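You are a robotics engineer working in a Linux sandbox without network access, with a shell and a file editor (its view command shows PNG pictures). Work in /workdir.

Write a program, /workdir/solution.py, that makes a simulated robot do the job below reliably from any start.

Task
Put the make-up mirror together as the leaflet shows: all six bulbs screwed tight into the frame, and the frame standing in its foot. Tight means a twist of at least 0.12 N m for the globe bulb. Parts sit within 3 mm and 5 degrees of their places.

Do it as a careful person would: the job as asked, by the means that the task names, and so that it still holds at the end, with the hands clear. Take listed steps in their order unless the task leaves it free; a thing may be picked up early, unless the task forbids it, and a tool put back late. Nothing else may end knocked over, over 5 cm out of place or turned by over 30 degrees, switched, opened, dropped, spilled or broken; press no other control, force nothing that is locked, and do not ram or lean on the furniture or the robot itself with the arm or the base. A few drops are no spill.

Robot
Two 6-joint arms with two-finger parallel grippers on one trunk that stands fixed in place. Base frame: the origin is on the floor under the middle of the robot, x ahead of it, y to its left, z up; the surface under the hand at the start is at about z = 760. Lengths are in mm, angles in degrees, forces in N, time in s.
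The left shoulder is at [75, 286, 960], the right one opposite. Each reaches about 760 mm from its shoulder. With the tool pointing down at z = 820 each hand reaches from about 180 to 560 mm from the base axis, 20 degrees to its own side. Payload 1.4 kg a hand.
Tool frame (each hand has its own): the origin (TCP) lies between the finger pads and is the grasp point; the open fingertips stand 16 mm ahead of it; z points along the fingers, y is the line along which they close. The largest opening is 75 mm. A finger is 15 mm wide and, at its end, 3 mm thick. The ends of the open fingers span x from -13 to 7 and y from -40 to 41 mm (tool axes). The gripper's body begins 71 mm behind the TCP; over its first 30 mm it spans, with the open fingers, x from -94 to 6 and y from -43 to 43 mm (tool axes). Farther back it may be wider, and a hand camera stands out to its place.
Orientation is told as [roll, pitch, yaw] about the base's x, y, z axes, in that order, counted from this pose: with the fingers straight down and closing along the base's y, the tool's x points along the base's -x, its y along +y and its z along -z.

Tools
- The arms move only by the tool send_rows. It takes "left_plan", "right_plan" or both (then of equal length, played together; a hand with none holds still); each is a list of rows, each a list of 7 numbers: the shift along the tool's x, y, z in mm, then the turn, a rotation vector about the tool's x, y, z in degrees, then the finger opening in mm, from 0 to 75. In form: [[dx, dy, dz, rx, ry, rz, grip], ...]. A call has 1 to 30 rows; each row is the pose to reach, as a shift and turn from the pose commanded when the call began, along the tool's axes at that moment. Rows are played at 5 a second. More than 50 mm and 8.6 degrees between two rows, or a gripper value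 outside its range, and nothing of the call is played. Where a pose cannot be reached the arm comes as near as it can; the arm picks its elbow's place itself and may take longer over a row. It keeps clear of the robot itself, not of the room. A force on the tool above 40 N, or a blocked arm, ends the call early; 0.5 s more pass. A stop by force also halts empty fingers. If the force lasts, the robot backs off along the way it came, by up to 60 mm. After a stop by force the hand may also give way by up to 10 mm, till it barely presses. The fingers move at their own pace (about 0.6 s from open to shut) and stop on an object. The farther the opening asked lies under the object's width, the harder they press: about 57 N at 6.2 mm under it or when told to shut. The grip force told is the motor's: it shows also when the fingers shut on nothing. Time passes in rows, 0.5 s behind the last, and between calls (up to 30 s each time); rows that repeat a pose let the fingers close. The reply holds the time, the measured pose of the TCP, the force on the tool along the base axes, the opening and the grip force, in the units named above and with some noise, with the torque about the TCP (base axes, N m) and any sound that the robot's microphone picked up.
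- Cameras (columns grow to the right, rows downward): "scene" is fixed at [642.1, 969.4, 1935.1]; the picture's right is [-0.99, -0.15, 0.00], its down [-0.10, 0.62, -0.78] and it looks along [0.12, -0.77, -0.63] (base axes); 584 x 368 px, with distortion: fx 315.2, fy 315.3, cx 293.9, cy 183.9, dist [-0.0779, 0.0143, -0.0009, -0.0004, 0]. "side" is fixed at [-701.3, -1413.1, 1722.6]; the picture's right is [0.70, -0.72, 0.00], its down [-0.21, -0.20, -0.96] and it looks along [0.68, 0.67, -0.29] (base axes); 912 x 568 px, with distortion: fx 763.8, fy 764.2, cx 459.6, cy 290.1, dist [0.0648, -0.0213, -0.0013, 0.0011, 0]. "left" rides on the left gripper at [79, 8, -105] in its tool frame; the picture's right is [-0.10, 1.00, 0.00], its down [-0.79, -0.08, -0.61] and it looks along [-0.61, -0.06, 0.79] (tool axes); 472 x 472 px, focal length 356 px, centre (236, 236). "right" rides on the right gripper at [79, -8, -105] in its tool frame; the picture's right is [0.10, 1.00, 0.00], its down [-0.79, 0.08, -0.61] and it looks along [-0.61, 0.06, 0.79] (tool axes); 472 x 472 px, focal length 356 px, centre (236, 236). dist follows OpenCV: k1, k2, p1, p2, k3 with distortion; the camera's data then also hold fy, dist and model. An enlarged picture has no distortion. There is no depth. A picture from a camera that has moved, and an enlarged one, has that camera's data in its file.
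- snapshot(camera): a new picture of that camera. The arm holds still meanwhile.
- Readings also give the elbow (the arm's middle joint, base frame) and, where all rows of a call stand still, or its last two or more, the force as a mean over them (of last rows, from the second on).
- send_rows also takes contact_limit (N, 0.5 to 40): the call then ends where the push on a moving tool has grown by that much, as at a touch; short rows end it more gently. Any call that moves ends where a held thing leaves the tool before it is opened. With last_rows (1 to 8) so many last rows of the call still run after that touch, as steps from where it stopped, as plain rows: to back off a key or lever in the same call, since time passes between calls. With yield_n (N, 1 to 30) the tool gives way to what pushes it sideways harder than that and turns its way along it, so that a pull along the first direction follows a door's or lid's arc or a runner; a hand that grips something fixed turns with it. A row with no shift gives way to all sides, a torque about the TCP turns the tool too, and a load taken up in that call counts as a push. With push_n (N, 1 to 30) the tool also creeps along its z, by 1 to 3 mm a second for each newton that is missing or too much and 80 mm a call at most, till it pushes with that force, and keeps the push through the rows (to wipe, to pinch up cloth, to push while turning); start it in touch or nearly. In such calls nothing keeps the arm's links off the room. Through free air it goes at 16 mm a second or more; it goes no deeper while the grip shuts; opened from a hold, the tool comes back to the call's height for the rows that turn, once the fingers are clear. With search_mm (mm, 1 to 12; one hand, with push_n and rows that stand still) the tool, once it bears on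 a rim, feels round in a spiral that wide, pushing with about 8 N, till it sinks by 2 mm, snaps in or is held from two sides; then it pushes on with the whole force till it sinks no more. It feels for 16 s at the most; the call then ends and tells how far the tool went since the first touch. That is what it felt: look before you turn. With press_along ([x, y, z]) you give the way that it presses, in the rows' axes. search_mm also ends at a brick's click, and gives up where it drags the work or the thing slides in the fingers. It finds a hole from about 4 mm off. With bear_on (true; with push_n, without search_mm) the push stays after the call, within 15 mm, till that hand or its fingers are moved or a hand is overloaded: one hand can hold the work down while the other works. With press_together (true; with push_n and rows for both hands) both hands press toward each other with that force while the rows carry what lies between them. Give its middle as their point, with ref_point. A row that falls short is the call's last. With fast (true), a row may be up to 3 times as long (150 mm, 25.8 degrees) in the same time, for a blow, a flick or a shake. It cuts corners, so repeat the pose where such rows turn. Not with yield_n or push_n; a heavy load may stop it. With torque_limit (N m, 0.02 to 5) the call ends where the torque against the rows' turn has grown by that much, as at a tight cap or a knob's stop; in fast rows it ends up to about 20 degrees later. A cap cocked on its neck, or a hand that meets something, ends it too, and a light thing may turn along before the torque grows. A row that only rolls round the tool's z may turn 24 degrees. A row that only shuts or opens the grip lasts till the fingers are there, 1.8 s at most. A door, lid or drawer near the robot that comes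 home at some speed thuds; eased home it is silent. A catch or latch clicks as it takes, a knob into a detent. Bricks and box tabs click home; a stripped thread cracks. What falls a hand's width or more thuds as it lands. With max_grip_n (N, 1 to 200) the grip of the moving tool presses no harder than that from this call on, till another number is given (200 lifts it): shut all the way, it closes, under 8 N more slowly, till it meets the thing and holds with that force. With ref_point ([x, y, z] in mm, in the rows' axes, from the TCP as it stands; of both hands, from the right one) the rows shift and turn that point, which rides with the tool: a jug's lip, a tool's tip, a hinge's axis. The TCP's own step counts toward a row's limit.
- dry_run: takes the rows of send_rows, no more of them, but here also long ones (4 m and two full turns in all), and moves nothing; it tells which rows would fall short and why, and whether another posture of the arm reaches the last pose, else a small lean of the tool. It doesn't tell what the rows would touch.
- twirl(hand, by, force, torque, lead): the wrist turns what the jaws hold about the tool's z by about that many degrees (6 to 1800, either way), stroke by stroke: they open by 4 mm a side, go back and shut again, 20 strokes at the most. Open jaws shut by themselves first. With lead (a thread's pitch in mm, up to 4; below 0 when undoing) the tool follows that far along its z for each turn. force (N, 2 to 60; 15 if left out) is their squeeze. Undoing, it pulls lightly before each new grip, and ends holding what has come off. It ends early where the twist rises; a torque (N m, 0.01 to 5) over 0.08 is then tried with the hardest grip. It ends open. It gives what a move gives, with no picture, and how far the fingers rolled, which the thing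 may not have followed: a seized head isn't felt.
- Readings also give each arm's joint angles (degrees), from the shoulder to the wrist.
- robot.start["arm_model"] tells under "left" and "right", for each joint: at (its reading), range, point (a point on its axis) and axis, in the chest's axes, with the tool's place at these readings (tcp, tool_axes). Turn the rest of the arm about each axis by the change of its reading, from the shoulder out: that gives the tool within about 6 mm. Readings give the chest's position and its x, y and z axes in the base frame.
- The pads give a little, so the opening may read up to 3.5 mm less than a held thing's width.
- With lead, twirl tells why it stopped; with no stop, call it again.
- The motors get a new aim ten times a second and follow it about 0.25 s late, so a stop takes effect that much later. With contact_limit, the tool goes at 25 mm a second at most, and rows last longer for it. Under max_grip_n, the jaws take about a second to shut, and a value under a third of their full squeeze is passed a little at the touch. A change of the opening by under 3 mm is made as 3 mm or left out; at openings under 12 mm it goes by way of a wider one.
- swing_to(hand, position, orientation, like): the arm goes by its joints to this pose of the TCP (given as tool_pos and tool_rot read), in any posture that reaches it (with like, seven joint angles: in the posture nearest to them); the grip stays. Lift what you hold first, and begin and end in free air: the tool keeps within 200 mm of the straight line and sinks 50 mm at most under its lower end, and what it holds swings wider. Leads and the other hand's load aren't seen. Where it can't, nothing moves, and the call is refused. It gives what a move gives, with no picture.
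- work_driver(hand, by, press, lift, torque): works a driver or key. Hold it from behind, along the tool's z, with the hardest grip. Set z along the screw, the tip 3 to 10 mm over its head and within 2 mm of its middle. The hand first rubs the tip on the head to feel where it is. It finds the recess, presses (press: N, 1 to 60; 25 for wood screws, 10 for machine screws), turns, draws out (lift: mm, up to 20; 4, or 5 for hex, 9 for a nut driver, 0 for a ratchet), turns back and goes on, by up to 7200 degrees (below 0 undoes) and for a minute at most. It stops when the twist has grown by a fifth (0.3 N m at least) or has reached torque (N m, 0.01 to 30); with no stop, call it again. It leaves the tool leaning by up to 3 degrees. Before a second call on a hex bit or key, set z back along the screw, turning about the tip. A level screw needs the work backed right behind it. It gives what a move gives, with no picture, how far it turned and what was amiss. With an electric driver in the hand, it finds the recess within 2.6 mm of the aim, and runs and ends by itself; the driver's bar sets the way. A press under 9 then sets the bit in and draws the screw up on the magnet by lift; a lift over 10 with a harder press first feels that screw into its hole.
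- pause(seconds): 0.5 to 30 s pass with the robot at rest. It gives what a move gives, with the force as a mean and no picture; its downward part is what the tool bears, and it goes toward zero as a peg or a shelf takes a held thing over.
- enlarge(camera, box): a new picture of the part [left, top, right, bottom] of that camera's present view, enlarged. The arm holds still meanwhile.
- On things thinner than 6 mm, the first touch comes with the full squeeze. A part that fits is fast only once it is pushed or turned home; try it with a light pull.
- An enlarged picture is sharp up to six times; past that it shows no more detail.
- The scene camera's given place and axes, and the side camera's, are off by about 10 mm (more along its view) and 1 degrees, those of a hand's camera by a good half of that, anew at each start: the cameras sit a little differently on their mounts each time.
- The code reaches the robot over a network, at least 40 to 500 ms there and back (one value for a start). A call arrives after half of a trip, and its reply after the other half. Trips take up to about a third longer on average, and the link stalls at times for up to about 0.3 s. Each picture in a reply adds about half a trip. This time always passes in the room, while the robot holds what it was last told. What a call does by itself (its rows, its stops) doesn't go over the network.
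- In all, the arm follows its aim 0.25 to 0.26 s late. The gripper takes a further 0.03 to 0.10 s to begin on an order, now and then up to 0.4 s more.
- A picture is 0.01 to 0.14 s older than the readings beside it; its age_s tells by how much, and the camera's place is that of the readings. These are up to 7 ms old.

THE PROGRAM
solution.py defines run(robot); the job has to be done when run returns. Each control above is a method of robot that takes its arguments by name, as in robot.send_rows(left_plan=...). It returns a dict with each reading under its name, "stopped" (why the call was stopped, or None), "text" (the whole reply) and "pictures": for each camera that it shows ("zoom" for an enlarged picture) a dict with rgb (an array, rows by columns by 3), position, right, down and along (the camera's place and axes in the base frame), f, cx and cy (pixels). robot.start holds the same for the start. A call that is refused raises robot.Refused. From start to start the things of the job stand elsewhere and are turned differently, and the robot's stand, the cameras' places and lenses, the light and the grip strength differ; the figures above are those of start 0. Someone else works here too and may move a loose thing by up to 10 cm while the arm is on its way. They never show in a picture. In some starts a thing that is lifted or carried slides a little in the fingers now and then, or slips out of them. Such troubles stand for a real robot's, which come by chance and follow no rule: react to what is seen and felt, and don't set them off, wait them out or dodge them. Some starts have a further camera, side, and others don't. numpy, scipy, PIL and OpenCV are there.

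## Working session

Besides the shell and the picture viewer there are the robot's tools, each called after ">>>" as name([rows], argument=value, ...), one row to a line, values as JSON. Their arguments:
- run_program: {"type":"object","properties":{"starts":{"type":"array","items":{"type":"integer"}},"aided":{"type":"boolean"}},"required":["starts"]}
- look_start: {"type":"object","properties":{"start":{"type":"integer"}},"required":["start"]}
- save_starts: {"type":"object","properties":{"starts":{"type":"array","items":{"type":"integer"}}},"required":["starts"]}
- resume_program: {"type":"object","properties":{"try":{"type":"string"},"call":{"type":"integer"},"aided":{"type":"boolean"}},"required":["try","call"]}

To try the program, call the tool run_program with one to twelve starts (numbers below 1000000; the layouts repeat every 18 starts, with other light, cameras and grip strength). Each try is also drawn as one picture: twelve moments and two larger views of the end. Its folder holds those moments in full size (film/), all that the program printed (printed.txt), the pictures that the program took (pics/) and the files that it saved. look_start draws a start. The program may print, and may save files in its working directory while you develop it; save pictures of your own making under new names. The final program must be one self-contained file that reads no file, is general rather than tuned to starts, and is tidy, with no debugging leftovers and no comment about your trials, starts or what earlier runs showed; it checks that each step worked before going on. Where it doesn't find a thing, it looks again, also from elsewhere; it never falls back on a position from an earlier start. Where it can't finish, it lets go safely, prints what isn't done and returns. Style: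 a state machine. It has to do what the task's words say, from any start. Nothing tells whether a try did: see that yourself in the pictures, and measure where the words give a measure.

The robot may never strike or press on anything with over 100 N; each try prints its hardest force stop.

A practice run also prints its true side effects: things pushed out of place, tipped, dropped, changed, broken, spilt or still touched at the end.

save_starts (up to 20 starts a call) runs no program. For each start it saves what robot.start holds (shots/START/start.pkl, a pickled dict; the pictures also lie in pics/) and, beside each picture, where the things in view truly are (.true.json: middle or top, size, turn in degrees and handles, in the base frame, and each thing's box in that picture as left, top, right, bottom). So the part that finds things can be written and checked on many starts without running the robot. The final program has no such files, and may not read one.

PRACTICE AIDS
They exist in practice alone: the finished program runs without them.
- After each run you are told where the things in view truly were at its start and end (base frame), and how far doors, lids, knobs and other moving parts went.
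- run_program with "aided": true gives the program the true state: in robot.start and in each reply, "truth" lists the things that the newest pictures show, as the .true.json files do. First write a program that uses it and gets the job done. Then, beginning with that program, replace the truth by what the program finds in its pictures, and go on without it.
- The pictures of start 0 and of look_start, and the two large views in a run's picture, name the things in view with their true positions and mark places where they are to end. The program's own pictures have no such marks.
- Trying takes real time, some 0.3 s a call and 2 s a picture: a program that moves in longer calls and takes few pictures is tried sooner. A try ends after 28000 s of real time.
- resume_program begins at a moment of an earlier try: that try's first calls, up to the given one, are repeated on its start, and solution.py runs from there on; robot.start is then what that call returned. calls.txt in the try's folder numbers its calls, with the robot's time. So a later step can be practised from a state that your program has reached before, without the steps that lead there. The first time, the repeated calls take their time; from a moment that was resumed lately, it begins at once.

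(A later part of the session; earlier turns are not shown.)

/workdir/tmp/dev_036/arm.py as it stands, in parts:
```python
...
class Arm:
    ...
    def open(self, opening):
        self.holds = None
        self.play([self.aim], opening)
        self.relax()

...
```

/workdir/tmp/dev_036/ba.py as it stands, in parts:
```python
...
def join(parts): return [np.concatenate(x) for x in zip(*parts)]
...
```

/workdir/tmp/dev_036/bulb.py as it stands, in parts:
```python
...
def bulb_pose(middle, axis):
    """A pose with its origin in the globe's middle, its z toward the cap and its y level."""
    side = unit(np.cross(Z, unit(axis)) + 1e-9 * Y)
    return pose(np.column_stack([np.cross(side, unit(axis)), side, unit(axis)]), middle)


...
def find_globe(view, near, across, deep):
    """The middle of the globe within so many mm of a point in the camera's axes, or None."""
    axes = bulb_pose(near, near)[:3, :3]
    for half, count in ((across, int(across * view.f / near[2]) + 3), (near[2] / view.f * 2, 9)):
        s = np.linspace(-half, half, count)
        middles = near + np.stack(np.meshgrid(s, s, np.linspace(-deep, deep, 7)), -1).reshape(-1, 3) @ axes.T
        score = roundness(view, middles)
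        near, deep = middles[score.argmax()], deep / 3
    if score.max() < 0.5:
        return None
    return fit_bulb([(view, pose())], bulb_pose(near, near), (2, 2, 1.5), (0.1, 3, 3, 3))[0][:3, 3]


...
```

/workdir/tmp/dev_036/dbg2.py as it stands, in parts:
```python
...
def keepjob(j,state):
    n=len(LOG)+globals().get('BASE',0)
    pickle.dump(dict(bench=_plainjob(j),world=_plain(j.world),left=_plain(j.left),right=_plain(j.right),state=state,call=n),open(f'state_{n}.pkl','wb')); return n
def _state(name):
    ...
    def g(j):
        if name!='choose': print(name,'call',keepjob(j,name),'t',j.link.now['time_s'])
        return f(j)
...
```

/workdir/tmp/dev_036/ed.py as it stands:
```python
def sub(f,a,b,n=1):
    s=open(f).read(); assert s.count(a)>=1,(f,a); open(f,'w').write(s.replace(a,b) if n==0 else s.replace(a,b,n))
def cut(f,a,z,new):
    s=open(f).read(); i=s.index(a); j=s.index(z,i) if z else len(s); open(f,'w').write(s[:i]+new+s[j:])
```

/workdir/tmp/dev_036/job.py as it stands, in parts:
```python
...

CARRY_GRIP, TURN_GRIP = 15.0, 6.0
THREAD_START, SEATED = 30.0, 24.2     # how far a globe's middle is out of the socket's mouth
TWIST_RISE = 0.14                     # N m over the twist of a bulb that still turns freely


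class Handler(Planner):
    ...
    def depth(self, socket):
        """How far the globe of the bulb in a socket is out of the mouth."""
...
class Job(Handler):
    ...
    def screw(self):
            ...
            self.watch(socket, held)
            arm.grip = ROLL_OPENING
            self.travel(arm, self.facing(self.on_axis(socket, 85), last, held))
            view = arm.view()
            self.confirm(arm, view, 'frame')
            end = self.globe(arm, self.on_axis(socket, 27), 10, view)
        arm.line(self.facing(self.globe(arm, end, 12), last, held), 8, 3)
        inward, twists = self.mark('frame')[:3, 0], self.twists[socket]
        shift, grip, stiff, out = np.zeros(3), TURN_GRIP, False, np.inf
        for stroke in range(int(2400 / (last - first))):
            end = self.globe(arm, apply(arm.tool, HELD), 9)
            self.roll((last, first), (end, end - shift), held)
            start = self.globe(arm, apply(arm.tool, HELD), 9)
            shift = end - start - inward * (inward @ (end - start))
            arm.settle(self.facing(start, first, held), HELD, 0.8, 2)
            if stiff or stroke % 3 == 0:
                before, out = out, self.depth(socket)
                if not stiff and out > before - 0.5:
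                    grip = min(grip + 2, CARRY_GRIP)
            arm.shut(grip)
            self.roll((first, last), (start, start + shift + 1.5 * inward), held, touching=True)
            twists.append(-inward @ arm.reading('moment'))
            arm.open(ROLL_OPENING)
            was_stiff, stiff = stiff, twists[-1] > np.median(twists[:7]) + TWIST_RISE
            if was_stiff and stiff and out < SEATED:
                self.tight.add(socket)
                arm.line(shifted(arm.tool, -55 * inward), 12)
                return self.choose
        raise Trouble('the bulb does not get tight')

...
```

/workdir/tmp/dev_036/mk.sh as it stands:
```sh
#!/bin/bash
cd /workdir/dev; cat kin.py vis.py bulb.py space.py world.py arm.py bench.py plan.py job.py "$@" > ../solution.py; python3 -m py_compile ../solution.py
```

View /workdir/runs/038_start2/film.png

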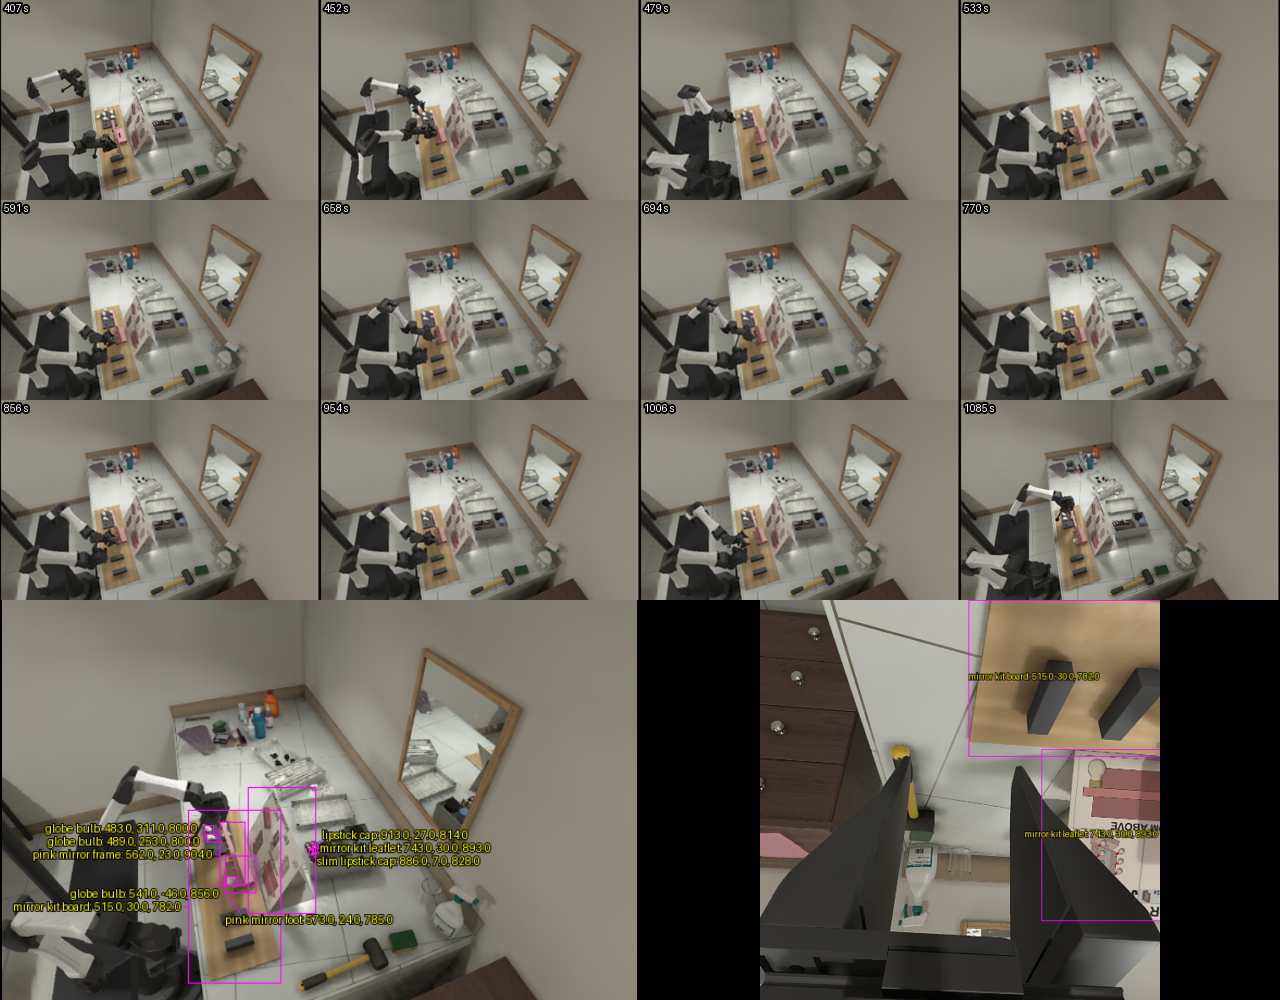

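```bash
cd /workdir/dev; python3 - <<'E'
from ed import *
sub('bulb.py','''    axes = bulb_pose(near, near)[:3, :3]
    for half''','''    if near[2] < 60:
        return None
    axes = bulb_pose(near, near)[:3, :3]
    for half''')
sub('job.py','''CARRY_GRIP, TURN_GRIP = 15.0, 6.0
THREAD_START, SEATED = 30.0, 24.2     # how far a globe's middle is out of the socket's mouth
TWIST_RISE = 0.14                     # N m over the twist of a bulb that still turns freely
''','''CARRY_GRIP, TURN_GRIP = 15.0, 6.0
TIGHT_GRIP, HARDEST_GRIP = 13.0, 18.0   # the fingers slip on the globe before the foot lifts
THREAD_START, SEATED = 30.0, 23.2       # how far a globe's middle is out of the socket's mouth
TWIST_RISE = 0.16                       # N m over the twist of a bulb that still turns freely
''')
sub('job.py',"shift, grip, stiff, out = np.zeros(3), TURN_GRIP, False, np.inf","shift, grip, out = np.zeros(3), TURN_GRIP, np.inf")
sub('job.py','''            if stiff or stroke % 3 == 0:
                before, out = out, self.depth(socket)
                if not stiff and out > before - 0.5:
                    grip = min(grip + 2, CARRY_GRIP)
''','''            if stroke % 3 == 0 or out < SEATED + 2:
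                before, out = out, self.depth(socket)
                if out < SEATED or out > before - 0.2:
                    grip = min(grip + 2.5, HARDEST_GRIP)
''')
sub('job.py','''            was_stiff, stiff = stiff, twists[-1] > np.median(twists[:7]) + TWIST_RISE
            if was_stiff and stiff and out < SEATED:
''','''            if out < SEATED and grip > TIGHT_GRIP and np.mean(twists[-2:]) > np.median(twists[:7]) + TWIST_RISE:
''')
sub('dbg.py',"LOG=[]\n",'''LOG=[]
import builtins
_DBG=open('dbg.txt','w'); _TAIL=[]
def print(*a,**k):
    s=' '.join(map(str,a)); _DBG.write(s+'\\n'); _DBG.flush()
    if not s.startswith(' ') and ' call ' not in s: builtins.print(s[:150])
''')
sub('dbg2.py',"print(name,'call',keepjob(j,name),'t',j.link.now['time_s'])","print(name,'call',keepjob(j,name),'t',j.link.now['time_s'],'cpu %d'%time.process_time())")
E
./mk.sh dbg.py dbg2.py
```

```text
(no output)
```

>>> run_program(starts=[18,19,21,22])

```text
start 18: the program ran to its end; ended at 1035 s after 461 calls; force stops 0; side effects: none; picture: runs/039_start18/film.png
truly, at the start (base frame, mm): pink mirror frame middle [415.0, -308.0, 818.0], turned 180.0 degrees; globe bulb middle [417.0, 321.0, 782.0], turned 10.0 degrees; globe bulb middle [315.0, 122.0, 783.0], turned -58.0 degrees; globe bulb middle [320.0, 279.0, 785.0], turned 38.0 degrees; globe bulb middle [499.0, 134.0, 783.0], turned 52.0 degrees; globe bulb middle [381.0, -57.0, 786.0], turned 96.0 degrees; globe bulb middle [317.0, -59.0, 786.0], turned -93.0 degrees; mirror kit board middle [415.0, -70.0, 782.0], turned -90.0 degrees; pink mirror foot middle [475.0, -70.0, 785.0], turned -90.0 degrees; mirror kit leaflet middle [643.0, -70.0, 893.0], turned -90.0 degrees
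truly, at the end (base frame, mm): pink mirror frame middle [465.0, -70.0, 904.0], turned -90.0 degrees; globe bulb middle [417.0, 321.0, 782.0], turned 10.0 degrees; globe bulb middle [315.0, 122.0, 783.0], turned -58.0 degrees; globe bulb middle [320.0, 279.0, 785.0], turned 38.0 degrees; globe bulb middle [388.0, 158.0, 800.0], turned -49.0 degrees; globe bulb middle [387.0, 95.0, 799.0], turned -25.0 degrees; globe bulb middle [471.0, 173.0, 801.0], turned 127.0 degrees; mirror kit board middle [415.0, -70.0, 782.0], turned -90.0 degrees; pink mirror foot middle [475.0, -70.0, 785.0], turned -90.0 degrees
fetch: the left arm fell short
fetch: the left arm fell short
fetch: the left arm fell short
fetch: the left arm fell short
fetch: the left arm fell short
fetch: the left arm fell short
Not done: 6 bulbs are not screwed tight, and the mirror is unchecked.

start 19: the program ran to its end; ended at 1672 s after 934 calls; force stops 0; side effects: none; picture: runs/039_start19/film.png
truly, at the start (base frame, mm): pink mirror frame middle [465.0, -208.0, 818.0], turned 180.0 degrees; globe bulb middle [436.0, 369.0, 783.0], turned 168.0 degrees; globe bulb middle [357.0, 101.0, 783.0], turned -79.0 degrees; globe bulb middle [378.0, 31.0, 786.0], turned -14.0 degrees; globe bulb middle [546.0, 335.0, 789.0], turned -28.0 degrees; globe bulb middle [450.0, -1.0, 786.0], turned -77.0 degrees; globe bulb middle [558.0, 180.0, 783.0], turned 67.0 degrees; mirror kit board middle [465.0, 30.0, 782.0], turned -90.0 degrees; pink mirror foot middle [525.0, 30.0, 785.0], turned -90.0 degrees; mirror kit leaflet middle [693.0, 30.0, 893.0], turned -90.0 degrees
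truly, at the end (base frame, mm): pink mirror frame middle [515.0, 30.0, 904.0], turned -90.0 degrees; globe bulb middle [486.0, -38.0, 926.0], turned -88.0 degrees; globe bulb middle [510.0, 319.0, 800.0], turned 34.0 degrees; globe bulb middle [507.0, 191.0, 800.0], turned -40.0 degrees; globe bulb middle [502.0, 246.0, 800.0], turned -120.0 degrees; globe bulb middle [489.0, -38.0, 856.0], turned -93.0 degrees; globe bulb middle [437.0, 109.0, 783.0], turned -107.0 degrees; mirror kit board middle [465.0, 30.0, 782.0], turned -90.0 degrees; pink mirror foot middle [525.0, 30.0, 785.0], turned -90.0 degrees; mirror kit leaflet middle [693.0, 30.0, 893.0], turned -90.0 degrees; lipstick cap middle [838.0, 56.0, 806.0], turned 174.0 degrees; lipstick cap middle [837.0, 31.0, 816.0], turned 172.0 degrees; slim lipstick cap middle [836.0, 7.0, 828.0], turned 170.0 degrees
stand_frame: the foot is not where it was
start_bulb: the bulb is not to be seen before its socket
survey: the frame does not sit right in its foot
survey: the frame does not sit right in its foot
start_bulb: the bulb is not to be seen before its socket
start_bulb: the bulb is not to be seen before its socket
Not done: 4 bulbs are not screwed tight, and the mirror is unchecked.

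start 21: the program ran to its end; ended at 1756 s after 870 calls; force stops 0; side effects: none; picture: runs/039_start21/film.png
truly, at the start (base frame, mm): pink mirror frame middle [515.0, -258.0, 818.0], turned 180.0 degrees; globe bulb middle [558.0, 357.0, 783.0], turned 19.0 degrees; globe bulb middle [401.0, 206.0, 782.0], turned 135.0 degrees; globe bulb middle [404.0, 143.0, 786.0], turned 98.0 degrees; globe bulb middle [397.0, 262.0, 786.0], turned -136.0 degrees; globe bulb middle [455.0, -84.0, 786.0], turned 95.0 degrees; globe bulb middle [437.0, 73.0, 786.0], turned 96.0 degrees; mirror kit board middle [515.0, -20.0, 782.0], turned -90.0 degrees; pink mirror foot middle [575.0, -20.0, 785.0], turned -90.0 degrees
truly, at the end (base frame, mm): pink mirror frame middle [565.0, -21.0, 904.0], turned -89.0 degrees; globe bulb middle [558.0, 357.0, 783.0], turned 19.0 degrees; globe bulb middle [490.0, 203.0, 800.0], turned 21.0 degrees; globe bulb middle [540.0, -90.0, 856.0], turned -89.0 degrees; globe bulb middle [553.0, 207.0, 801.0], turned 28.0 degrees; globe bulb middle [508.0, 161.0, 801.0], turned -2.0 degrees; globe bulb middle [538.0, -90.0, 926.0], turned -89.0 degrees; mirror kit board middle [515.0, -20.0, 782.0], turned -90.0 degrees; pink mirror foot middle [576.0, -21.0, 785.0], turned -89.0 degrees; mirror kit leaflet middle [743.0, -20.0, 893.0], turned -90.0 degrees
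stand_frame: the tongue did not find the slot
start_bulb: the bulb is not to be seen before its socket
survey: the frame does not sit right in its foot
survey: the frame does not sit right in its foot
start_bulb: the bulb is not to be seen before its socket
start_bulb: the bulb is not to be seen before its socket
Not done: 4 bulbs are not screwed tight, and the mirror is unchecked.

start 22: the program ran to its end; ended at 707 s after 337 calls; force stops 0; side effects: glam frame is still touched; picture: runs/039_start22/film.png
truly, at the start (base frame, mm): pink mirror frame middle [515.0, -208.0, 818.0], turned 180.0 degrees; globe bulb middle [445.0, 398.0, 783.0], turned 57.0 degrees; globe bulb middle [574.0, 365.0, 783.0], turned 4.0 degrees; globe bulb middle [409.0, 159.0, 786.0], turned 76.0 degrees; globe bulb middle [398.0, 42.0, 786.0], turned -23.0 degrees; globe bulb middle [400.0, 295.0, 785.0], turned -78.0 degrees; globe bulb middle [618.0, 157.0, 783.0], turned -5.0 degrees; mirror kit board middle [515.0, 30.0, 782.0], turned -90.0 degrees; pink mirror foot middle [575.0, 30.0, 785.0], turned -90.0 degrees
truly, at the end (base frame, mm): pink mirror frame middle [496.0, -144.0, 945.0], turned -78.0 degrees; globe bulb middle [445.0, 398.0, 783.0], turned 57.0 degrees; globe bulb middle [558.0, 254.0, 800.0], turned 45.0 degrees; globe bulb middle [557.0, 318.0, 800.0], turned 37.0 degrees; globe bulb middle [488.0, 190.0, 800.0], turned 74.0 degrees; globe bulb middle [488.0, 318.0, 800.0], turned -48.0 degrees; globe bulb middle [488.0, 253.0, 800.0], turned 75.0 degrees; pink mirror foot middle [575.0, 30.0, 785.0], turned -90.0 degrees; mirror kit board middle [515.0, 30.0, 782.0], turned -90.0 degrees; mirror kit leaflet middle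 [743.0, 30.0, 893.0], turned -90.0 degrees; eye pencil middle [869.0, -68.0, 835.0], turned -89.0 degrees; lip crayon middle [894.0, -67.0, 827.0], turned -91.0 degrees; blusher brush middle [914.0, -71.0, 833.0], turned -89.0 degrees
move_bulb: a bulb is no longer where it lay
take_frame: the frame has slipped
recover: the frame has slipped
recover: the frame has slipped
recover: the frame has slipped
recover: the frame has slipped
lay_frame_back: the frame has slipped
Not done: the frame does not stand in its foot.
Not done: 6 bulbs are not screwed tight, and the mirror is unchecked.
```

```bash
cd /workdir/runs; cut -c1-220 039_start18/dbg.txt | head -75
```

```text
survey call 0 t 0.0 cpu 0
  obs #24 left tray share 0.81 n 89 d 4.5 off [ 0.61 -1.98  0.64 -2.09 -2.28 -5.54] res [ 1.64 -0.65 -2.63]
  #48 scan (-100,208,18 -97/-19) (-99,363,16 -51/0) (-5,392,17 47/-21) (88,203,15 127/-20) (-25,18,16 -173/0) (-90,16,16 177/1)
move_bulb call 48 t 114.4 cpu 30
  #52 left again (88,203,15 127/-20) (91,204,11 129/-18)
  #62 picked [ 3.19 -0.06  0.16] meant [-2.  0.  7.] open 32.8 z [ 0.43 -0.25 -0.87] axis [ 0.92  0.34 -0.18]
  #75 left again (-35,230,33 35/-16) (-35,229,32 27/-16)
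  #75 put (-35,230,33 35/-16) tilt 28
move_bulb call 75 t 184.3 cpu 46
  #79 left again (-25,19,16 -173/0) (-24,16,14 -173/-3)
  #87 picked [-2.52 -0.09  3.81] meant [-2.  0.  7.] open 33.0 z [ 0.  0. -1.] axis [0.99 0.14 0.05]
  #100 left again (-35,165,33 35/-16) (-34,166,33 39/-15)
  #100 put (-35,165,33 35/-16) tilt 13
move_bulb call 100 t 252.0 cpu 59
  #104 left again (-90,16,16 177/1) (-90,16,17 179/-2)
  #114 picked [-5.66 -0.07  8.22] meant [-2.  0.  7.] open 32.2 z [ 0.  0. -1.] axis [1.   0.01 0.03]
  #126 left again (35,230,33 50/-16) (51,242,34 43/-24)
  #126 put (35,230,33 50/-16) tilt 14
take_frame call 126 t 319.5 cpu 67
  #140 frame hold [ 0.56  1.55 -1.04 -2.86  0.53  0.18] 22.4
  #142 frame hold [ 0.37  1.83 -1.12 -3.1   0.63  0.23] 22.4
  #144 frame hold [ 0.66  0.75 -1.26 -3.18  0.28 -0.89] 22.4
  #147 frame hold [ 0.59  1.47 -1.14 -3.48  0.32  0.03] 22.4
stand_frame call 147 t 362.6 cpu 70
  #153 tongue [ 6.02  6.48  0.69 -9.3  11.34 26.12] F [-3.6, -2.4, -4.7]
  #157 tongue [ 5.91  6.28 -0.21 -5.23  8.82 15.66] F [-0.5, 1.0, -0.5]
  #160 tongue [ 6.16  5.87 -0.48 -3.75  6.42  4.52] F [-1.0, 0.9, -0.4]
  #164 tongue [  0.74   1.54  -0.15  -1.63   1.64 -10.28] F [-2.7, -3.6, -3.5]
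  #166 tongue [  0.76   1.52  -0.11  -1.52   1.77 -10.19] F [-2.7, -3.6, -3.5]
  #170 tongue [ -0.75  -1.76  -0.12   1.07   0.3  -22.03] F [-4.4, -1.5, -0.2]
  #176 standing [ 0.13 -3.39  1.74 -3.15  1.54  2.37]
fetch call 176 t 411.8 cpu 73
  obs #178 left tray share 0.81 n 79 d 4.4 off [ 0.73 -2.41  0.76  0.8  -2.49 -5.99] res [ 1.82 -0.74 -3.21]
  #180 left again (-103,365,16 -51/0) (-100,362,16 -52/1)
  # 181 send_rows  left hand out of reach, approached as far as the arm can: row 16 (row 16: the arm would meet the robot's body; short by 6.0 mm and 8.0 degrees)
fetch: the left arm fell short
recover call 182 t 427.4 cpu 74
survey call 188 t 433.6 cpu 74
  #195 standing [ 0.4  -1.6   0.26 -3.09  1.75  2.95]
  obs #213 left tray share 0.80 n 83 d 5.2 REJECTED off [ 0.96 -2.7   0.77  1.58 -2.04 -6.57] res [ 1.58 -2.04 -6.57]
  #229 scan (-99,206,18 -95/-20) (-34,230,33 28/-16) (-100,361,16 -51/1) (-34,165,33 39/-14) (-4,390,15 47/-21) (52,241,34 45/-23)
fetch call 229 t 526.4 cpu 95
  obs #231 left tray share 0.82 n 84 d 5.9 REJECTED off [ 1.07 -2.35  1.    0.75 -2.31 -6.89] res [ 0.75 -2.31 -6.89]
  #233 left again (-100,362,15 -51/1) (-100,361,16 -51/1)
  # 234 send_rows  left hand out of reach, approached as far as the arm can: row 16 (row 16: the arm would meet the robot's body; short by 6.0 mm and 8.0 degrees)
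fetch: the left arm fell short
recover call 235 t 543.3 cpu 97
survey call 241 t 549.2 cpu 97
  #248 standing [-0.02 -1.81  0.05 -2.29  1.29  2.01]
  obs #262 left tray share 0.69 n 81 d 4.2 off [ 0.52 -2.64  0.7   1.7  -2.44 -4.9 ] res [ 2.06 -0.98 -3.49]
  obs #268 left foot share 0.84 n 59 d 5.0 off [-0.83 -1.48  2.25 -2.49 -1.66  1.68] res [-0.63 -1.47  1.09]
  #286 scan (-99,206,17 -96/-19) (-99,362,16 -51/0) (-4,391,18 47/-21) (-34,229,32 28/-15) (51,245,36 45/-23) (-34,165,33 40/-14)
fetch call 286 t 660.8 cpu 124
  obs #288 left tray share 0.82 n 84 d 5.9 REJECTED off [ 1.   -1.93  1.04  1.53 -1.32 -7.71] res [ 1.53 -1.32 -7.71]
  #290 left again (-99,362,16 -51/0) (-100,362,15 -51/0)
  # 291 send_rows  left hand out of reach, approached as far as the arm can: row 16 (row 16: the arm would meet the robot's body; short by 6.0 mm and 7.0 degrees)
fetch: the left arm fell short
recover call 292 t 678.6 cpu 127
survey call 298 t 684.5 cpu 127
  #305 standing [-0.17 -2.   -0.31 -1.6   0.43  1.47]
  obs #323 left tray share 0.81 n 84 d 4.7 off [ 0.74 -2.23  0.82  1.71 -1.59 -6.4 ] res [ 1.93 -0.72 -3.42]
  #337 scan (-99,206,18 -96/-19) (-34,230,33 27/-16) (-99,362,15 -51/1) (-34,165,33 40/-14) (51,245,36 45/-23) (-4,390,16 47/-21)
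fetch call 337 t 777.5 cpu 148
  obs #339 left tray share 0.80 n 82 d 6.0 REJECTED off [ 0.73 -2.5   0.44  0.35 -5.33 -6.29] res [ 0.35 -5.33 -6.29]
  #341 left again (-99,362,15 -51/1) (-100,361,16 -51/1)
  # 342 send_rows  left hand out of reach, approached as far as the arm can: row 16 (row 16: the arm would meet the robot's body; short by 7.0 mm and 8.0 degrees)
fetch: the left arm fell short
recover call 343 t 794.3 cpu 150
survey call 349 t 800.3 cpu 150
  #356 standing [ 0.08 -1.79  0.16 -2.45  1.37  2.28]
  obs #374 left tray share 0.83 n 86 d 4.3 off [ 0.5  -2.49  0.69  1.43 -2.51 -5.12] res [ 2.05 -0.99 -3.47]
  #390 scan (-34,229,32 28/-16) (-99,206,18 -95/-20) (-100,362,16 -51/0) (-34,165,33 40/-15) (-4,390,15 48/-20) (51,241,33 45/-23)
fetch call 390 t 890.9 cpu 170
  obs #392 left tray share 0.85 n 88 d 5.3 REJECTED off [ 0.9  -2.21  0.78  0.5  -2.5  -6.48] res [ 0.5  -2.5  -6.48]
  #394 left again (-100,362,16 -51/0) (-100,362,15 -51/0)
```

```bash
cd /workdir/runs; cut -c1-200 039_start19/dbg.txt | sed -n '/^take_frame/,$p' | grep -v depth
```

```text
take_frame call 227 t 505.7 cpu 125
  #241 frame hold [ 0.2   1.24 -0.25 -1.96  0.05 -0.08] 22.3
  #243 frame hold [ 0.06  2.01 -0.11 -2.21  0.15  0.34] 22.3
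  #245 frame hold [ 0.16  1.28 -0.33 -2.17  0.05 -0.31] 22.3
  #248 frame hold [ 0.23  1.81 -0.07 -2.38 -0.09  0.24] 22.3
stand_frame call 248 t 543.4 cpu 128
  #254 tongue [ 6.2   6.59  1.1  -9.36 12.39 29.07] F [-4.6, -4.1, -4.7]
  #259 tongue [ 5.91  5.89 -0.49 -3.    7.96 14.63] F [1.5, 1.3, -1.5]
  #263 tongue [ 6.24  5.88 -0.1  -4.52  8.91  5.69] F [-1.3, 0.3, -0.4]
  #267 tongue [  0.65   1.5    0.19  -1.12   1.33 -12.56] F [-3.0, -2.9, -3.1]
  #269 tongue [  0.61   1.51   0.21  -1.15   1.35 -12.47] F [-3.0, -2.9, -3.1]
  #273 tongue [ -0.17  -0.98   0.1   -0.02   0.85 -22.73] F [-3.1, -2.4, -1.2]
stand_frame: the foot is not where it was
recover call 279 t 585.6 cpu 130
survey call 285 t 590.2 cpu 130
  #292 standing [-0.07  0.9  -0.64 -4.25  2.16  2.92]
  #324 scan (-36,293,32 -73/-13) (36,294,33 -8/-16) (-36,230,34 -15/-15) (-35,164,32 24/-14) (35,164,32 6/-17) (35,229,33 -80/-15)
fetch call 324 t 673.6 cpu 151
  #328 left again (-36,230,34 -15/-15) (-36,229,33 -15/-15)
  #338 picked [-1.15 -0.11  7.  ] meant [-3. -0.  7.] open 32.2 z [ 0.71 -0.19 -0.68] axis [-0.47 -0.    0.88]
start_bulb call 338 t 698.6 cpu 153
  #340 watch 1 [ 65.31 -15.13] 346 (-70, 15)
  #345 shift [ 2.61 -0.57  0.38]
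  #349 bulb [-47.57   1.86  -4.67] tip [-0.98 -5.39] hold [-1.24  0.03  6.64] slant 23.5 side -1.1
  #356 bulb [-38.24   0.18  -0.39] tip [ 0.1  -0.59] hold [-1.    0.09  6.42] slant 23.5 side -1.1
  #356 lined up, error [-0.58 -0.63  0.03]
  #360 bulb [-29.25   0.28  -0.32] tip [0.14 0.26] hold [-1.13  0.11  6.4 ] slant 23.5 side -1.1
screw call 364 t 734.3 cpu 157
  #481 twists [0.15 0.14 0.17 0.12 0.21 0.2  0.13 0.18 0.17 0.31 0.39 0.48]
fetch call 481 t 913.8 cpu 164
  #486 left again (-35,164,32 24/-14) (-35,165,33 23/-15)
  #494 picked [-0.59 -0.47 10.7 ] meant [-3.  0.  7.] open 31.9 z [ 0.71  0.31 -0.64] axis [-0.41  0.    0.91]
start_bulb call 494 t 942.5 cpu 167
  #496 watch 3 [ 65.79 -15.73] 344 (-70, 15)
  #501 shift [ 2.64 -0.89  1.  ]
  #505 bulb [-47.44  -1.35   1.15] tip [-1.57  1.24] hold [ 5.03  0.14 -0.95] slant 23.4 side 0.0
  #510 bulb [-38.46   1.86  -0.96] tip [ 1.97 -1.05] hold [ 4.62  0.07 -0.48] slant 23.4 side 0.0
  #517 bulb [-37.74   0.29  -0.51] tip [ 0.37 -0.53] hold [ 5.02  0.12 -1.17] slant 23.4 side 0.0
  #517 lined up, error [-1.78 -1.61  0.73]
  #521 bulb [-34.1   -3.49   3.19] tip [-3.43  6.08] hold [ 4.63 -0.48 -0.5 ] slant 23.4 side 0.0
  #525 bulb [-28.32  -0.22   0.01] tip [-0.35  1.72] hold [ 4.97 -0.13 -0.36] slant 23.4 side 0.0
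screw call 529 t 987.2 cpu 171
  #653 twists [0.15 0.12 0.22 0.15 0.19 0.18 0.2  0.18 0.19 0.25 0.33 0.34 0.48]
fetch call 653 t 1175.5 cpu 179
  #658 left again (-36,293,32 -73/-13) (-35,294,33 -73/-15)
  #668 picked [-3.22 -0.12  5.18] meant [-3. -0.  7.] open 32.4 z [ 0.23 -0.75 -0.62] axis [-0.41 -0.    0.91]
start_bulb call 668 t 1205.9 cpu 182
  #670 watch 5 [ 64.69 -14.81] 347 (-70, 15)
  #675 shift [-2.76 -0.46 -0.36]
  #679 bulb [-42.04   3.59  -3.07] tip [ 3.56 -4.89] hold [-9.17 -2.8  10.63] slant 24.0 side -0.0
start_bulb: the bulb is not to be seen before its socket
recover call 684 t 1228.8 cpu 186
  #703 left again (-35,85,17 -10/-16) (-34,84,16 -11/-20)
  #703 put (-35,85,17 -10/-16) tilt 50
survey call 703 t 1263.9 cpu 190
survey: the frame does not sit right in its foot
recover call 710 t 1278.1 cpu 193
survey call 716 t 1283.0 cpu 193
survey: the frame does not sit right in its foot
recover call 723 t 1295.1 cpu 196
survey call 729 t 1300.1 cpu 196
  #736 standing [-0.83 -0.58 -1.05 -2.59  1.75  1.19]
  obs #758 left tray share 0.72 n 54 d 8.5 REJECTED off [  0.55   1.02   0.33   7.75   0.87 -14.23] res [  7.75   0.87 -14.23]
  #768 scan (37,295,34 -9/-16) (35,228,32 -79/-16) (-34,84,17 -11/-20) (34,164,32 6/-16)
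move_bulb call 768 t 1381.1 cpu 214
  #772 left again (-34,84,17 -11/-20) (-34,84,17 -11/-20)
  #782 picked [-1.48 -0.07  8.9 ] meant [-2.  0.  7.] open 31.9 z [ 0.48 -0.13 -0.87] axis [-0.64  0.06  0.76]
  obs #784 left foot share 0.77 n 54 d 4.7 off [  5.12  -3.77   6.15  20.8   -6.75 -11.3 ] res [ 20.44  -6.8  -10.9 ]
  #795 left again (-35,230,33 -10/-16) (-35,229,33 -13/-15)
  #795 put (-35,230,33 -10/-16) tilt 33
fetch call 795 t 1430.9 cpu 220
  #799 left again (-35,229,33 -13/-15) (-35,231,33 -12/-15)
  #807 picked [-0.04 -0.08  6.28] meant [-3. -0.  7.] open 31.9 z [ 0.72 -0.15 -0.68] axis [-0.47 -0.    0.88]
start_bulb call 807 t 1452.7 cpu 222
  #809 watch 5 [ 64.88 -14.77] 348 (-70, 15)
  #814 shift [-5.77 -0.51 -2.75]
  #818 bulb [-44.45   2.13  -7.76] tip [-0.08 -8.95] hold [-5.12 -2.85 10.64] slant 24.6 side -2.1
  #825 bulb [-36.43  -1.26   0.1 ] tip [-1.07 -1.52] hold [-3.8  -3.09 10.15] slant 24.6 side -2.1
start_bulb: the bulb is not to be seen before its socket
recover call 830 t 1480.0 cpu 225
  #847 left again (-35,230,33 -10/-16) (-33,231,32 -6/-15)
  #847 put (-35,230,33 -10/-16) tilt 49
survey call 847 t 1510.8 cpu 229
  #854 standing [ 0.53 -1.55  1.02 -4.03  1.95  2.9 ]
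  obs #884 left tray share 0.67 n 55 d 9.5 REJECTED off [  0.56  -0.73   0.19   7.43  -4.07 -15.24] res [  7.43  -4.07 -15.24]
  #888 scan (-33,228,34 -6/-15) (36,228,33 -79/-15) (38,295,33 -8/-15) (34,164,32 7/-15)
fetch call 888 t 1594.5 cpu 249
  #892 left again (-33,228,34 -6/-15) (-33,229,32 -6/-9)
  #900 picked [-2.31  0.    5.31] meant [-3. -0.  7.] open 32.2 z [ 0.83 -0.08 -0.55] axis [-0.41 -0.    0.91]
start_bulb call 900 t 1617.5 cpu 253
  #902 watch 5 [ 64.87 -14.3 ] 348 (-70, 15)
  #907 shift [-3.48 -0.71 -0.05]
start_bulb: the bulb is not to be seen before its socket
give_up call 911 t 1634.1 cpu 255
  #928 left again (-35,85,17 -10/-16) (-36,83,16 -7/-20)
  #928 put (-35,85,17 -10/-16) tilt 50
Not done: 4 bulbs are not screwed tight, and the mirror is unchecked.
```

```bash
cd /workdir/runs; cut -c1-200 039_start21/dbg.txt | sed -n '/^take_frame/,$p' | grep -v -e depth -e again -e 'put (' | head -90; echo ======; cut -c1-200 039_start22/dbg.txt | grep -v picked
```

```text
take_frame call 152 t 386.6 cpu 91
  #166 frame hold [ 0.02  1.19 -0.17 -2.53  0.19  0.26] 22.4
  #168 frame hold [-0.19  1.56 -0.23 -2.4   0.26  0.33] 22.4
  #170 frame hold [ 0.24  1.87  0.31 -2.7  -0.22  0.49] 22.4
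  #173 frame hold [ 0.12  1.28 -0.02 -2.68 -0.13  0.3 ] 22.4
stand_frame call 173 t 430.3 cpu 93
  #179 tongue [  2.7    6.94   0.79 -10.71   1.78  26.57] F [-5.6, -3.5, -4.4]
  #185 tongue [ 6.05  6.57 -0.12 -6.17  9.89  9.04] F [4.0, 3.2, -3.8]
  #190 tongue [ 5.89  5.89 -0.04 -4.4   7.89  5.6 ] F [0.7, 1.5, -3.2]
  #194 tongue [ 0.51 -1.19 -0.25  7.21 -2.66 -1.33] F [-4.4, -3.7, -2.2]
stand_frame: the tongue did not find the slot
recover call 194 t 465.4 cpu 95
  #200 frame hold [ 3.68 -0.8  -0.29 -2.44 -0.02  0.24] 22.4
  #202 frame hold [ 3.89 -0.04  0.01 -3.02 -0.33  0.55] 22.4
stand_frame call 204 t 481.7 cpu 97
  #210 tongue [ 5.89  6.62  0.79 -8.68 11.14 22.53] F [-4.8, -3.0, -3.8]
  #214 tongue [ 5.79  6.26 -0.11 -4.48  8.32 13.58] F [2.6, 1.0, -0.8]
  #217 tongue [ 5.95  5.8  -0.11 -5.26  7.66  6.08] F [-0.3, -0.3, -0.8]
  #221 tongue [-0.1   1.95 -0.42 -1.54  1.1  -7.54] F [-3.8, -3.5, -2.8]
  #223 tongue [-0.11  1.95 -0.4  -1.56  1.08 -7.54] F [-3.8, -3.5, -2.8]
  #227 tongue [ -1.5   -1.9   -0.01  -0.18   0.17 -22.1 ] F [-4.7, -2.8, 0.6]
  #233 standing [-1.39  0.33 -1.61 -1.56  0.63 -0.07]
fetch call 233 t 531.4 cpu 100
  #245 picked [-4.35  0.08  7.05] meant [-3.  0.  7.] open 32.6 z [ 0.88  0.12 -0.47] axis [-0.47  0.    0.88]
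start_bulb call 245 t 557.7 cpu 103
  #247 watch 1 [ 64.89 -14.94] 346 (-70, 15)
  #252 shift [ 2.14 -1.28  1.27]
  #256 bulb [-46.66  -0.61  -0.4 ] tip [-0.94  0.76] hold [-3.45 -0.24  5.27] slant 28.5 side -1.6
  #263 bulb [-38.88  -0.53  -0.6 ] tip [-0.8 -0.7] hold [-3.46 -0.34  5.45] slant 28.5 side -1.6
  #263 lined up, error [ 0.13 -0.04  1.18]
  #267 bulb [-33.76  -1.91   2.35] tip [-2.43  5.01] hold [-3.54  0.1   5.15] slant 28.5 side -1.6
  #271 bulb [-29.47   0.14  -0.42] tip [-0.5   0.77] hold [-3.41  0.02  5.34] slant 28.5 side -1.6
screw call 275 t 608.1 cpu 108
  #430 twists [0.16 0.15 0.18 0.15 0.19 0.16 0.18 0.12 0.19 0.2  0.25 0.16 0.25 0.36 0.38]
fetch call 430 t 889.2 cpu 117
  #444 picked [-3.    0.01  7.85] meant [-3. -0.  7.] open 32.0 z [ 0.72 -0.14 -0.68] axis [-0.47 -0.    0.88]
start_bulb call 444 t 919.2 cpu 120
  #446 watch 3 [ 64.09 -15.37] 347 (-70, 15)
  #451 shift [ 1.2  -0.04  1.85]
  #455 bulb [-47.55   0.34  -0.62] tip [-0.47 -1.44] hold [-1.93  0.03  6.15] slant 26.4 side 0.8
  #461 bulb [-38.84   0.71  -0.69] tip [ 0.84 -0.68] hold [-2.11  0.35  6.06] slant 26.4 side 0.8
  #461 lined up, error [0.05 0.4  0.46]
  #465 bulb [-29.08   0.03   0.26] tip [-0.11  1.47] hold [-1.96  0.16  5.82] slant 26.4 side 0.8
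screw call 469 t 962.5 cpu 123
  #594 twists [0.18 0.18 0.17 0.18 0.18 0.17 0.18 0.16 0.17 0.15 0.38 0.36]
fetch call 594 t 1191.1 cpu 130
  #609 picked [-3.72 -0.12  4.49] meant [-3. -0.  7.] open 32.0 z [ 0.16 -0.72 -0.67] axis [-0.47 -0.    0.88]
start_bulb call 609 t 1224.3 cpu 132
  #611 watch 5 [ 64.42 -15.16] 347 (-70, 15)
  #616 shift [-6.21 -2.   -3.32]
  #620 bulb [-43.41   0.96  -2.5 ] tip [-0.94 -4.03] hold [-8.19 -3.05  7.07] slant 25.0 side -0.4
start_bulb: the bulb is not to be seen before its socket
recover call 626 t 1253.2 cpu 136
survey call 645 t 1295.7 cpu 142
survey: the frame does not sit right in its foot
recover call 652 t 1312.6 cpu 145
survey call 658 t 1319.5 cpu 145
survey: the frame does not sit right in its foot
recover call 665 t 1334.6 cpu 148
survey call 671 t 1341.5 cpu 148
  #678 standing [-0.62 -0.95 -0.77 -2.26  1.01  1.56]
  #702 scan (35,294,34 -90/-15) (-35,228,34 -10/-15) (-14,182,37 35/-21) (39,375,16 58/-19)
fetch call 702 t 1407.1 cpu 161
  #716 picked [2.78 0.06 1.7 ] meant [-3. -0.  7.] open 31.7 z [ 0.71 -0.13 -0.69] axis [-0.47 -0.    0.88]
start_bulb call 716 t 1436.2 cpu 163
  #718 watch 5 [ 64.89 -15.16] 351 (-70, 15)
  #723 shift [-3.75 -1.45 -2.88]
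start_bulb: the bulb is not to be seen before its socket
recover call 727 t 1455.4 cpu 166
survey call 746 t 1495.9 cpu 171
  #753 standing [-0.08 -1.3  -0.06 -2.8   1.09  2.23]
  obs #761 left tray share 0.63 n 125 d 6.3 REJECTED off [ 0.71 -1.71  0.88  3.44 -6.84 -3.16] res [ 3.44 -6.84 -3.16]
  #783 scan (35,295,34 -94/-16) (29,233,35 -9/-19) (39,375,16 57/-19) (-14,181,36 35/-20)
move_bulb call 783 t 1582.7 cpu 191
  #797 picked [-9.03 -1.01 15.1 ] meant [-2.  0.  7.] open 32.0 z [ 0.  0. -1.] axis [-0.97 -0.07  0.25]
  obs #809 left tray share 0.83 n 149 d 4.2 off [-0.65 -0.65 -0.37  0.34  2.7  -1.27] res [ 0.24  0.35 -0.27]
fetch call 809 t 1643.3 cpu 200
  #823 picked [-5.44 -0.28  9.01] meant [-3. -0.  7.] open 32.0 z [ 0.77 -0.12 -0.63] axis [-0.47 -0.    0.88]
start_bulb call 823 t 1673.9 cpu 203
  #825 watch 5 [ 64.84 -14.99] 350 (-70, 15)
  #830 shift [-4.23 -2.09 -2.75]
  #834 bulb [-44.12   1.99  -8.08] tip [ 1.96 -9.7 ] hold [-5.47 -2.68 11.25] slant 28.0 side -0.0
  #841 bulb [-37.94  -0.87   3.12] tip [-1.03  2.  ] hold [-4.87 -2.78 10.44] slant 28.0 side -0.0
start_bulb: the bulb is not to be seen before its socket
give_up call 845 t 1706.6 cpu 207
Not done: 4 bulbs are not screwed tight, and the mirror is unchecked.
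======
survey call 0 t 0.0 cpu 0
  obs #26 left tray share 0.77 n 108 d 5.1 REJECTED off [-0.03 -1.51  0.63  7.47 -2.12 -5.26] res [ 7.47 -2.12 -5.26]
  obs #38 left foot share 0.91 n 111 d 5.3 REJECTED off [-0.1  -3.2   0.36 -2.24  3.46  0.86] res [-2.24  3.46  0.86]
  #48 scan (-125,269,16 12/0) (-68,365,16 97/-20) (50,346,15 -34/-19) (103,142,14 -90/-20) (-113,24,16 -112/0) (-113,137,16 -13/1)
move_bulb call 48 t 110.7 cpu 30
  #52 left again (49,346,15 -34/-19) (52,344,15 -34/-19)
  #74 left again (35,230,33 -10/-16) (36,228,31 -2/-15)
  #74 put (35,230,33 -10/-16) tilt 18
move_bulb call 74 t 171.5 cpu 44
  obs #76 left tray share 0.85 n 47 d 8.1 REJECTED off [ -1.45 -10.42   0.01   4.96  -1.8   -5.11] res [ 4.96 -1.8  -5.11]
move_bulb: a bulb is no longer where it lay
recover call 78 t 190.8 cpu 47
survey call 84 t 196.7 cpu 47
  obs #101 left tray share 0.68 n 102 d 4.9 off [-0.23 -1.52  0.42  8.34 -0.75 -3.22] res [ 5.6  -0.88 -3.79]
  obs #107 left tray share 0.67 n 72 d 4.0 off [-1.62 -0.84 -0.68  4.38 -1.54  3.62] res [-0.12 -0.55  1.89]
  obs #115 left foot share 0.99 n 72 d 4.5 off [ 3.83 -3.04  2.56 -1.02  8.66  2.57] res [-1.18  8.02  2.96]
  obs #117 left foot share 0.96 n 118 d 5.8 REJECTED off [ 1.27 -3.86  0.58  1.14  1.78 -0.72] res [ 1.14  1.78 -0.72]
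  #131 scan (-69,365,18 97/-20) (-123,268,16 12/0) (104,140,17 -91/-20) (37,227,30 -3/-15) (-113,24,16 -113/0) (-114,137,16 -14/1)
move_bulb call 131 t 306.5 cpu 72
  #135 left again (104,140,17 -91/-20) (103,141,17 -90/-20)
  #157 left again (-35,230,33 -10/-16) (-34,232,31 -11/-15)
  #157 put (-35,230,33 -10/-16) tilt 33
move_bulb call 157 t 361.8 cpu 83
  #161 left again (-123,268,16 12/0) (-124,269,16 12/0)
  #181 left again (-35,295,33 -10/-16) (-34,297,32 -10/-16)
  #181 put (-35,295,33 -10/-16) tilt 3
move_bulb call 181 t 411.9 cpu 95
  #185 left again (-113,25,16 -113/0) (-114,24,17 -112/0)
  #206 left again (-35,165,33 -10/-16) (-34,165,32 0/-15)
  #206 put (-35,165,33 -10/-16) tilt 2
move_bulb call 206 t 471.0 cpu 109
  #210 left again (-113,138,16 -14/1) (-114,136,17 -14/0)
  #232 left again (35,295,33 -55/-16) (36,295,28 -58/-13)
  #232 put (35,295,33 -55/-16) tilt 1
move_bulb call 232 t 527.0 cpu 118
  #236 left again (36,295,28 -58/-13) (36,295,29 -57/-13)
  #259 left again (35,295,33 -70/-16) (36,293,29 -62/-13)
  #259 put (35,295,33 -70/-16) tilt 3
move_bulb call 259 t 579.9 cpu 127
  #263 left again (36,293,29 -62/-13) (36,293,29 -67/-9)
  #285 left again (35,295,33 -25/-16) (34,295,30 -15/-15)
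  #285 put (35,295,33 -25/-16) tilt 20
take_frame call 285 t 632.9 cpu 135
  #297 frame hold [ 0.19  0.96 -0.26 -2.29  0.16 -0.51] 22.5
  #299 frame hold [ 0.64  3.27  1.29 -7.13 -0.26  0.03] 22.5
  #301 frame hold [ 0.78  2.59  0.91 -7.34 -0.26 -0.74] 22.5
take_frame: the frame has slipped
recover call 304 t 672.0 cpu 137
recover: the frame has slipped
recover call 310 t 678.8 cpu 138
recover: the frame has slipped
recover call 315 t 683.0 cpu 138
recover: the frame has slipped
recover call 320 t 687.1 cpu 138
recover: the frame has slipped
give_up call 326 t 693.8 cpu 139
lay_frame_back: the frame has slipped
Not done: the frame does not stand in its foot.
Not done: 6 bulbs are not screwed tight, and the mirror is unchecked.
```

```bash
cd /workdir/dev; cat shc.py; python3 shc.py 39_22 295 310 4 400
```

```text
import sys
from lib import *
r=sys.argv[1]; P=pics(r); a,b=int(sys.argv[2]),int(sys.argv[3]); flt=sys.argv[6] if len(sys.argv)>6 else ''
ims=[]
for i in sorted(P):
    if a<=i<=b and flt in P[i][0].split('/')[-1]:
        im=cv2.resize(cv2.imread(P[i][0])[::-1,::-1].copy(),(int(sys.argv[5]),)*2,interpolation=cv2.INTER_AREA); cv2.putText(im,f'#{i}',(3,16),0,0.6,(0,255,255),1); ims.append(im)
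print(len(ims)); tile(ims,int(sys.argv[4]))
5
```

View /workdir/tmp/a.png

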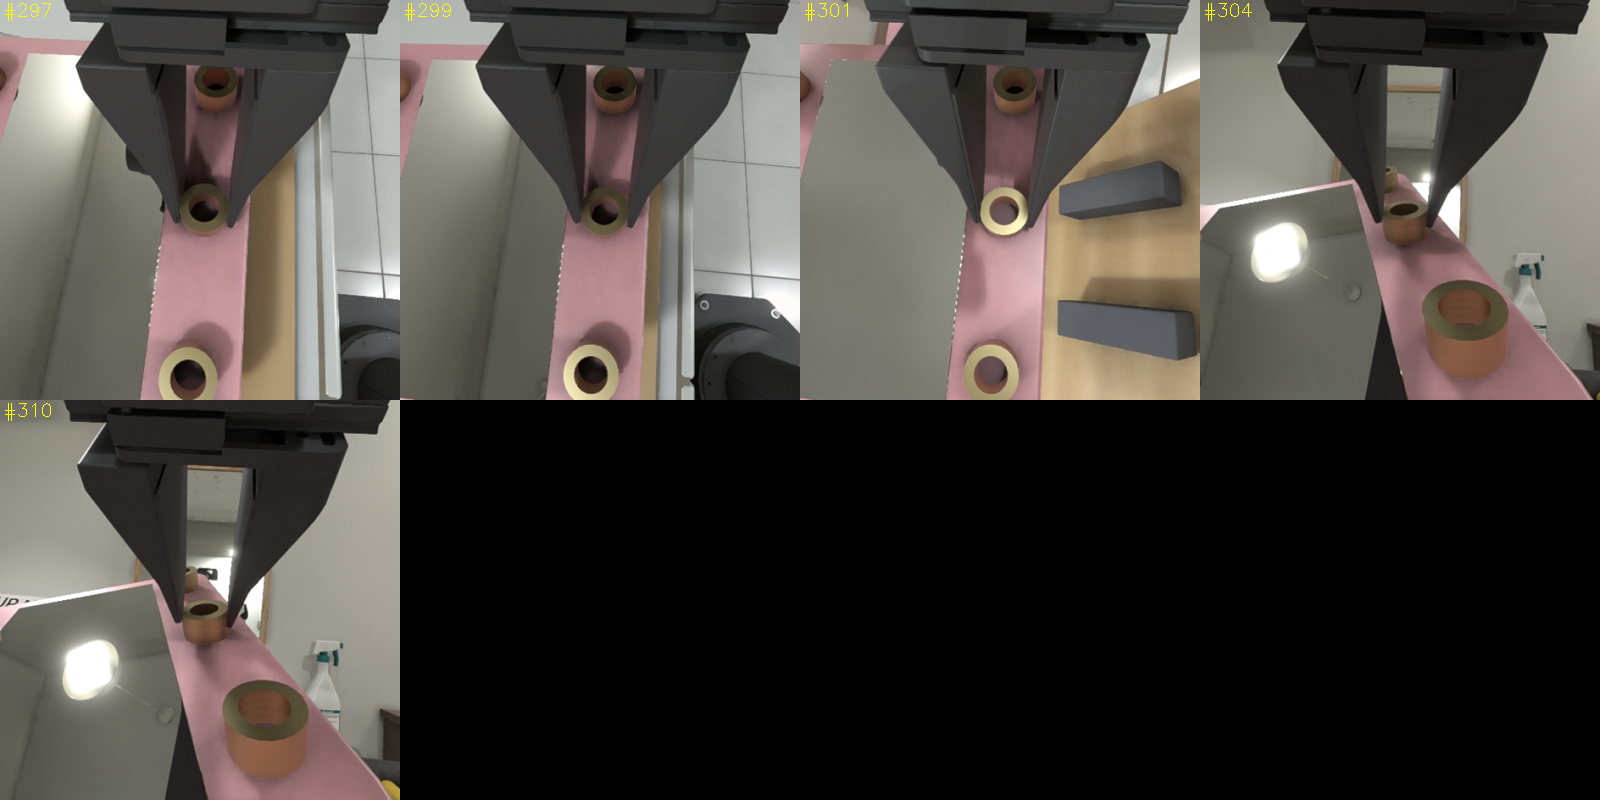

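```bash
cd /workdir/dev; python3 shc.py 39_19 669 684 5 330
```

```text
9
```

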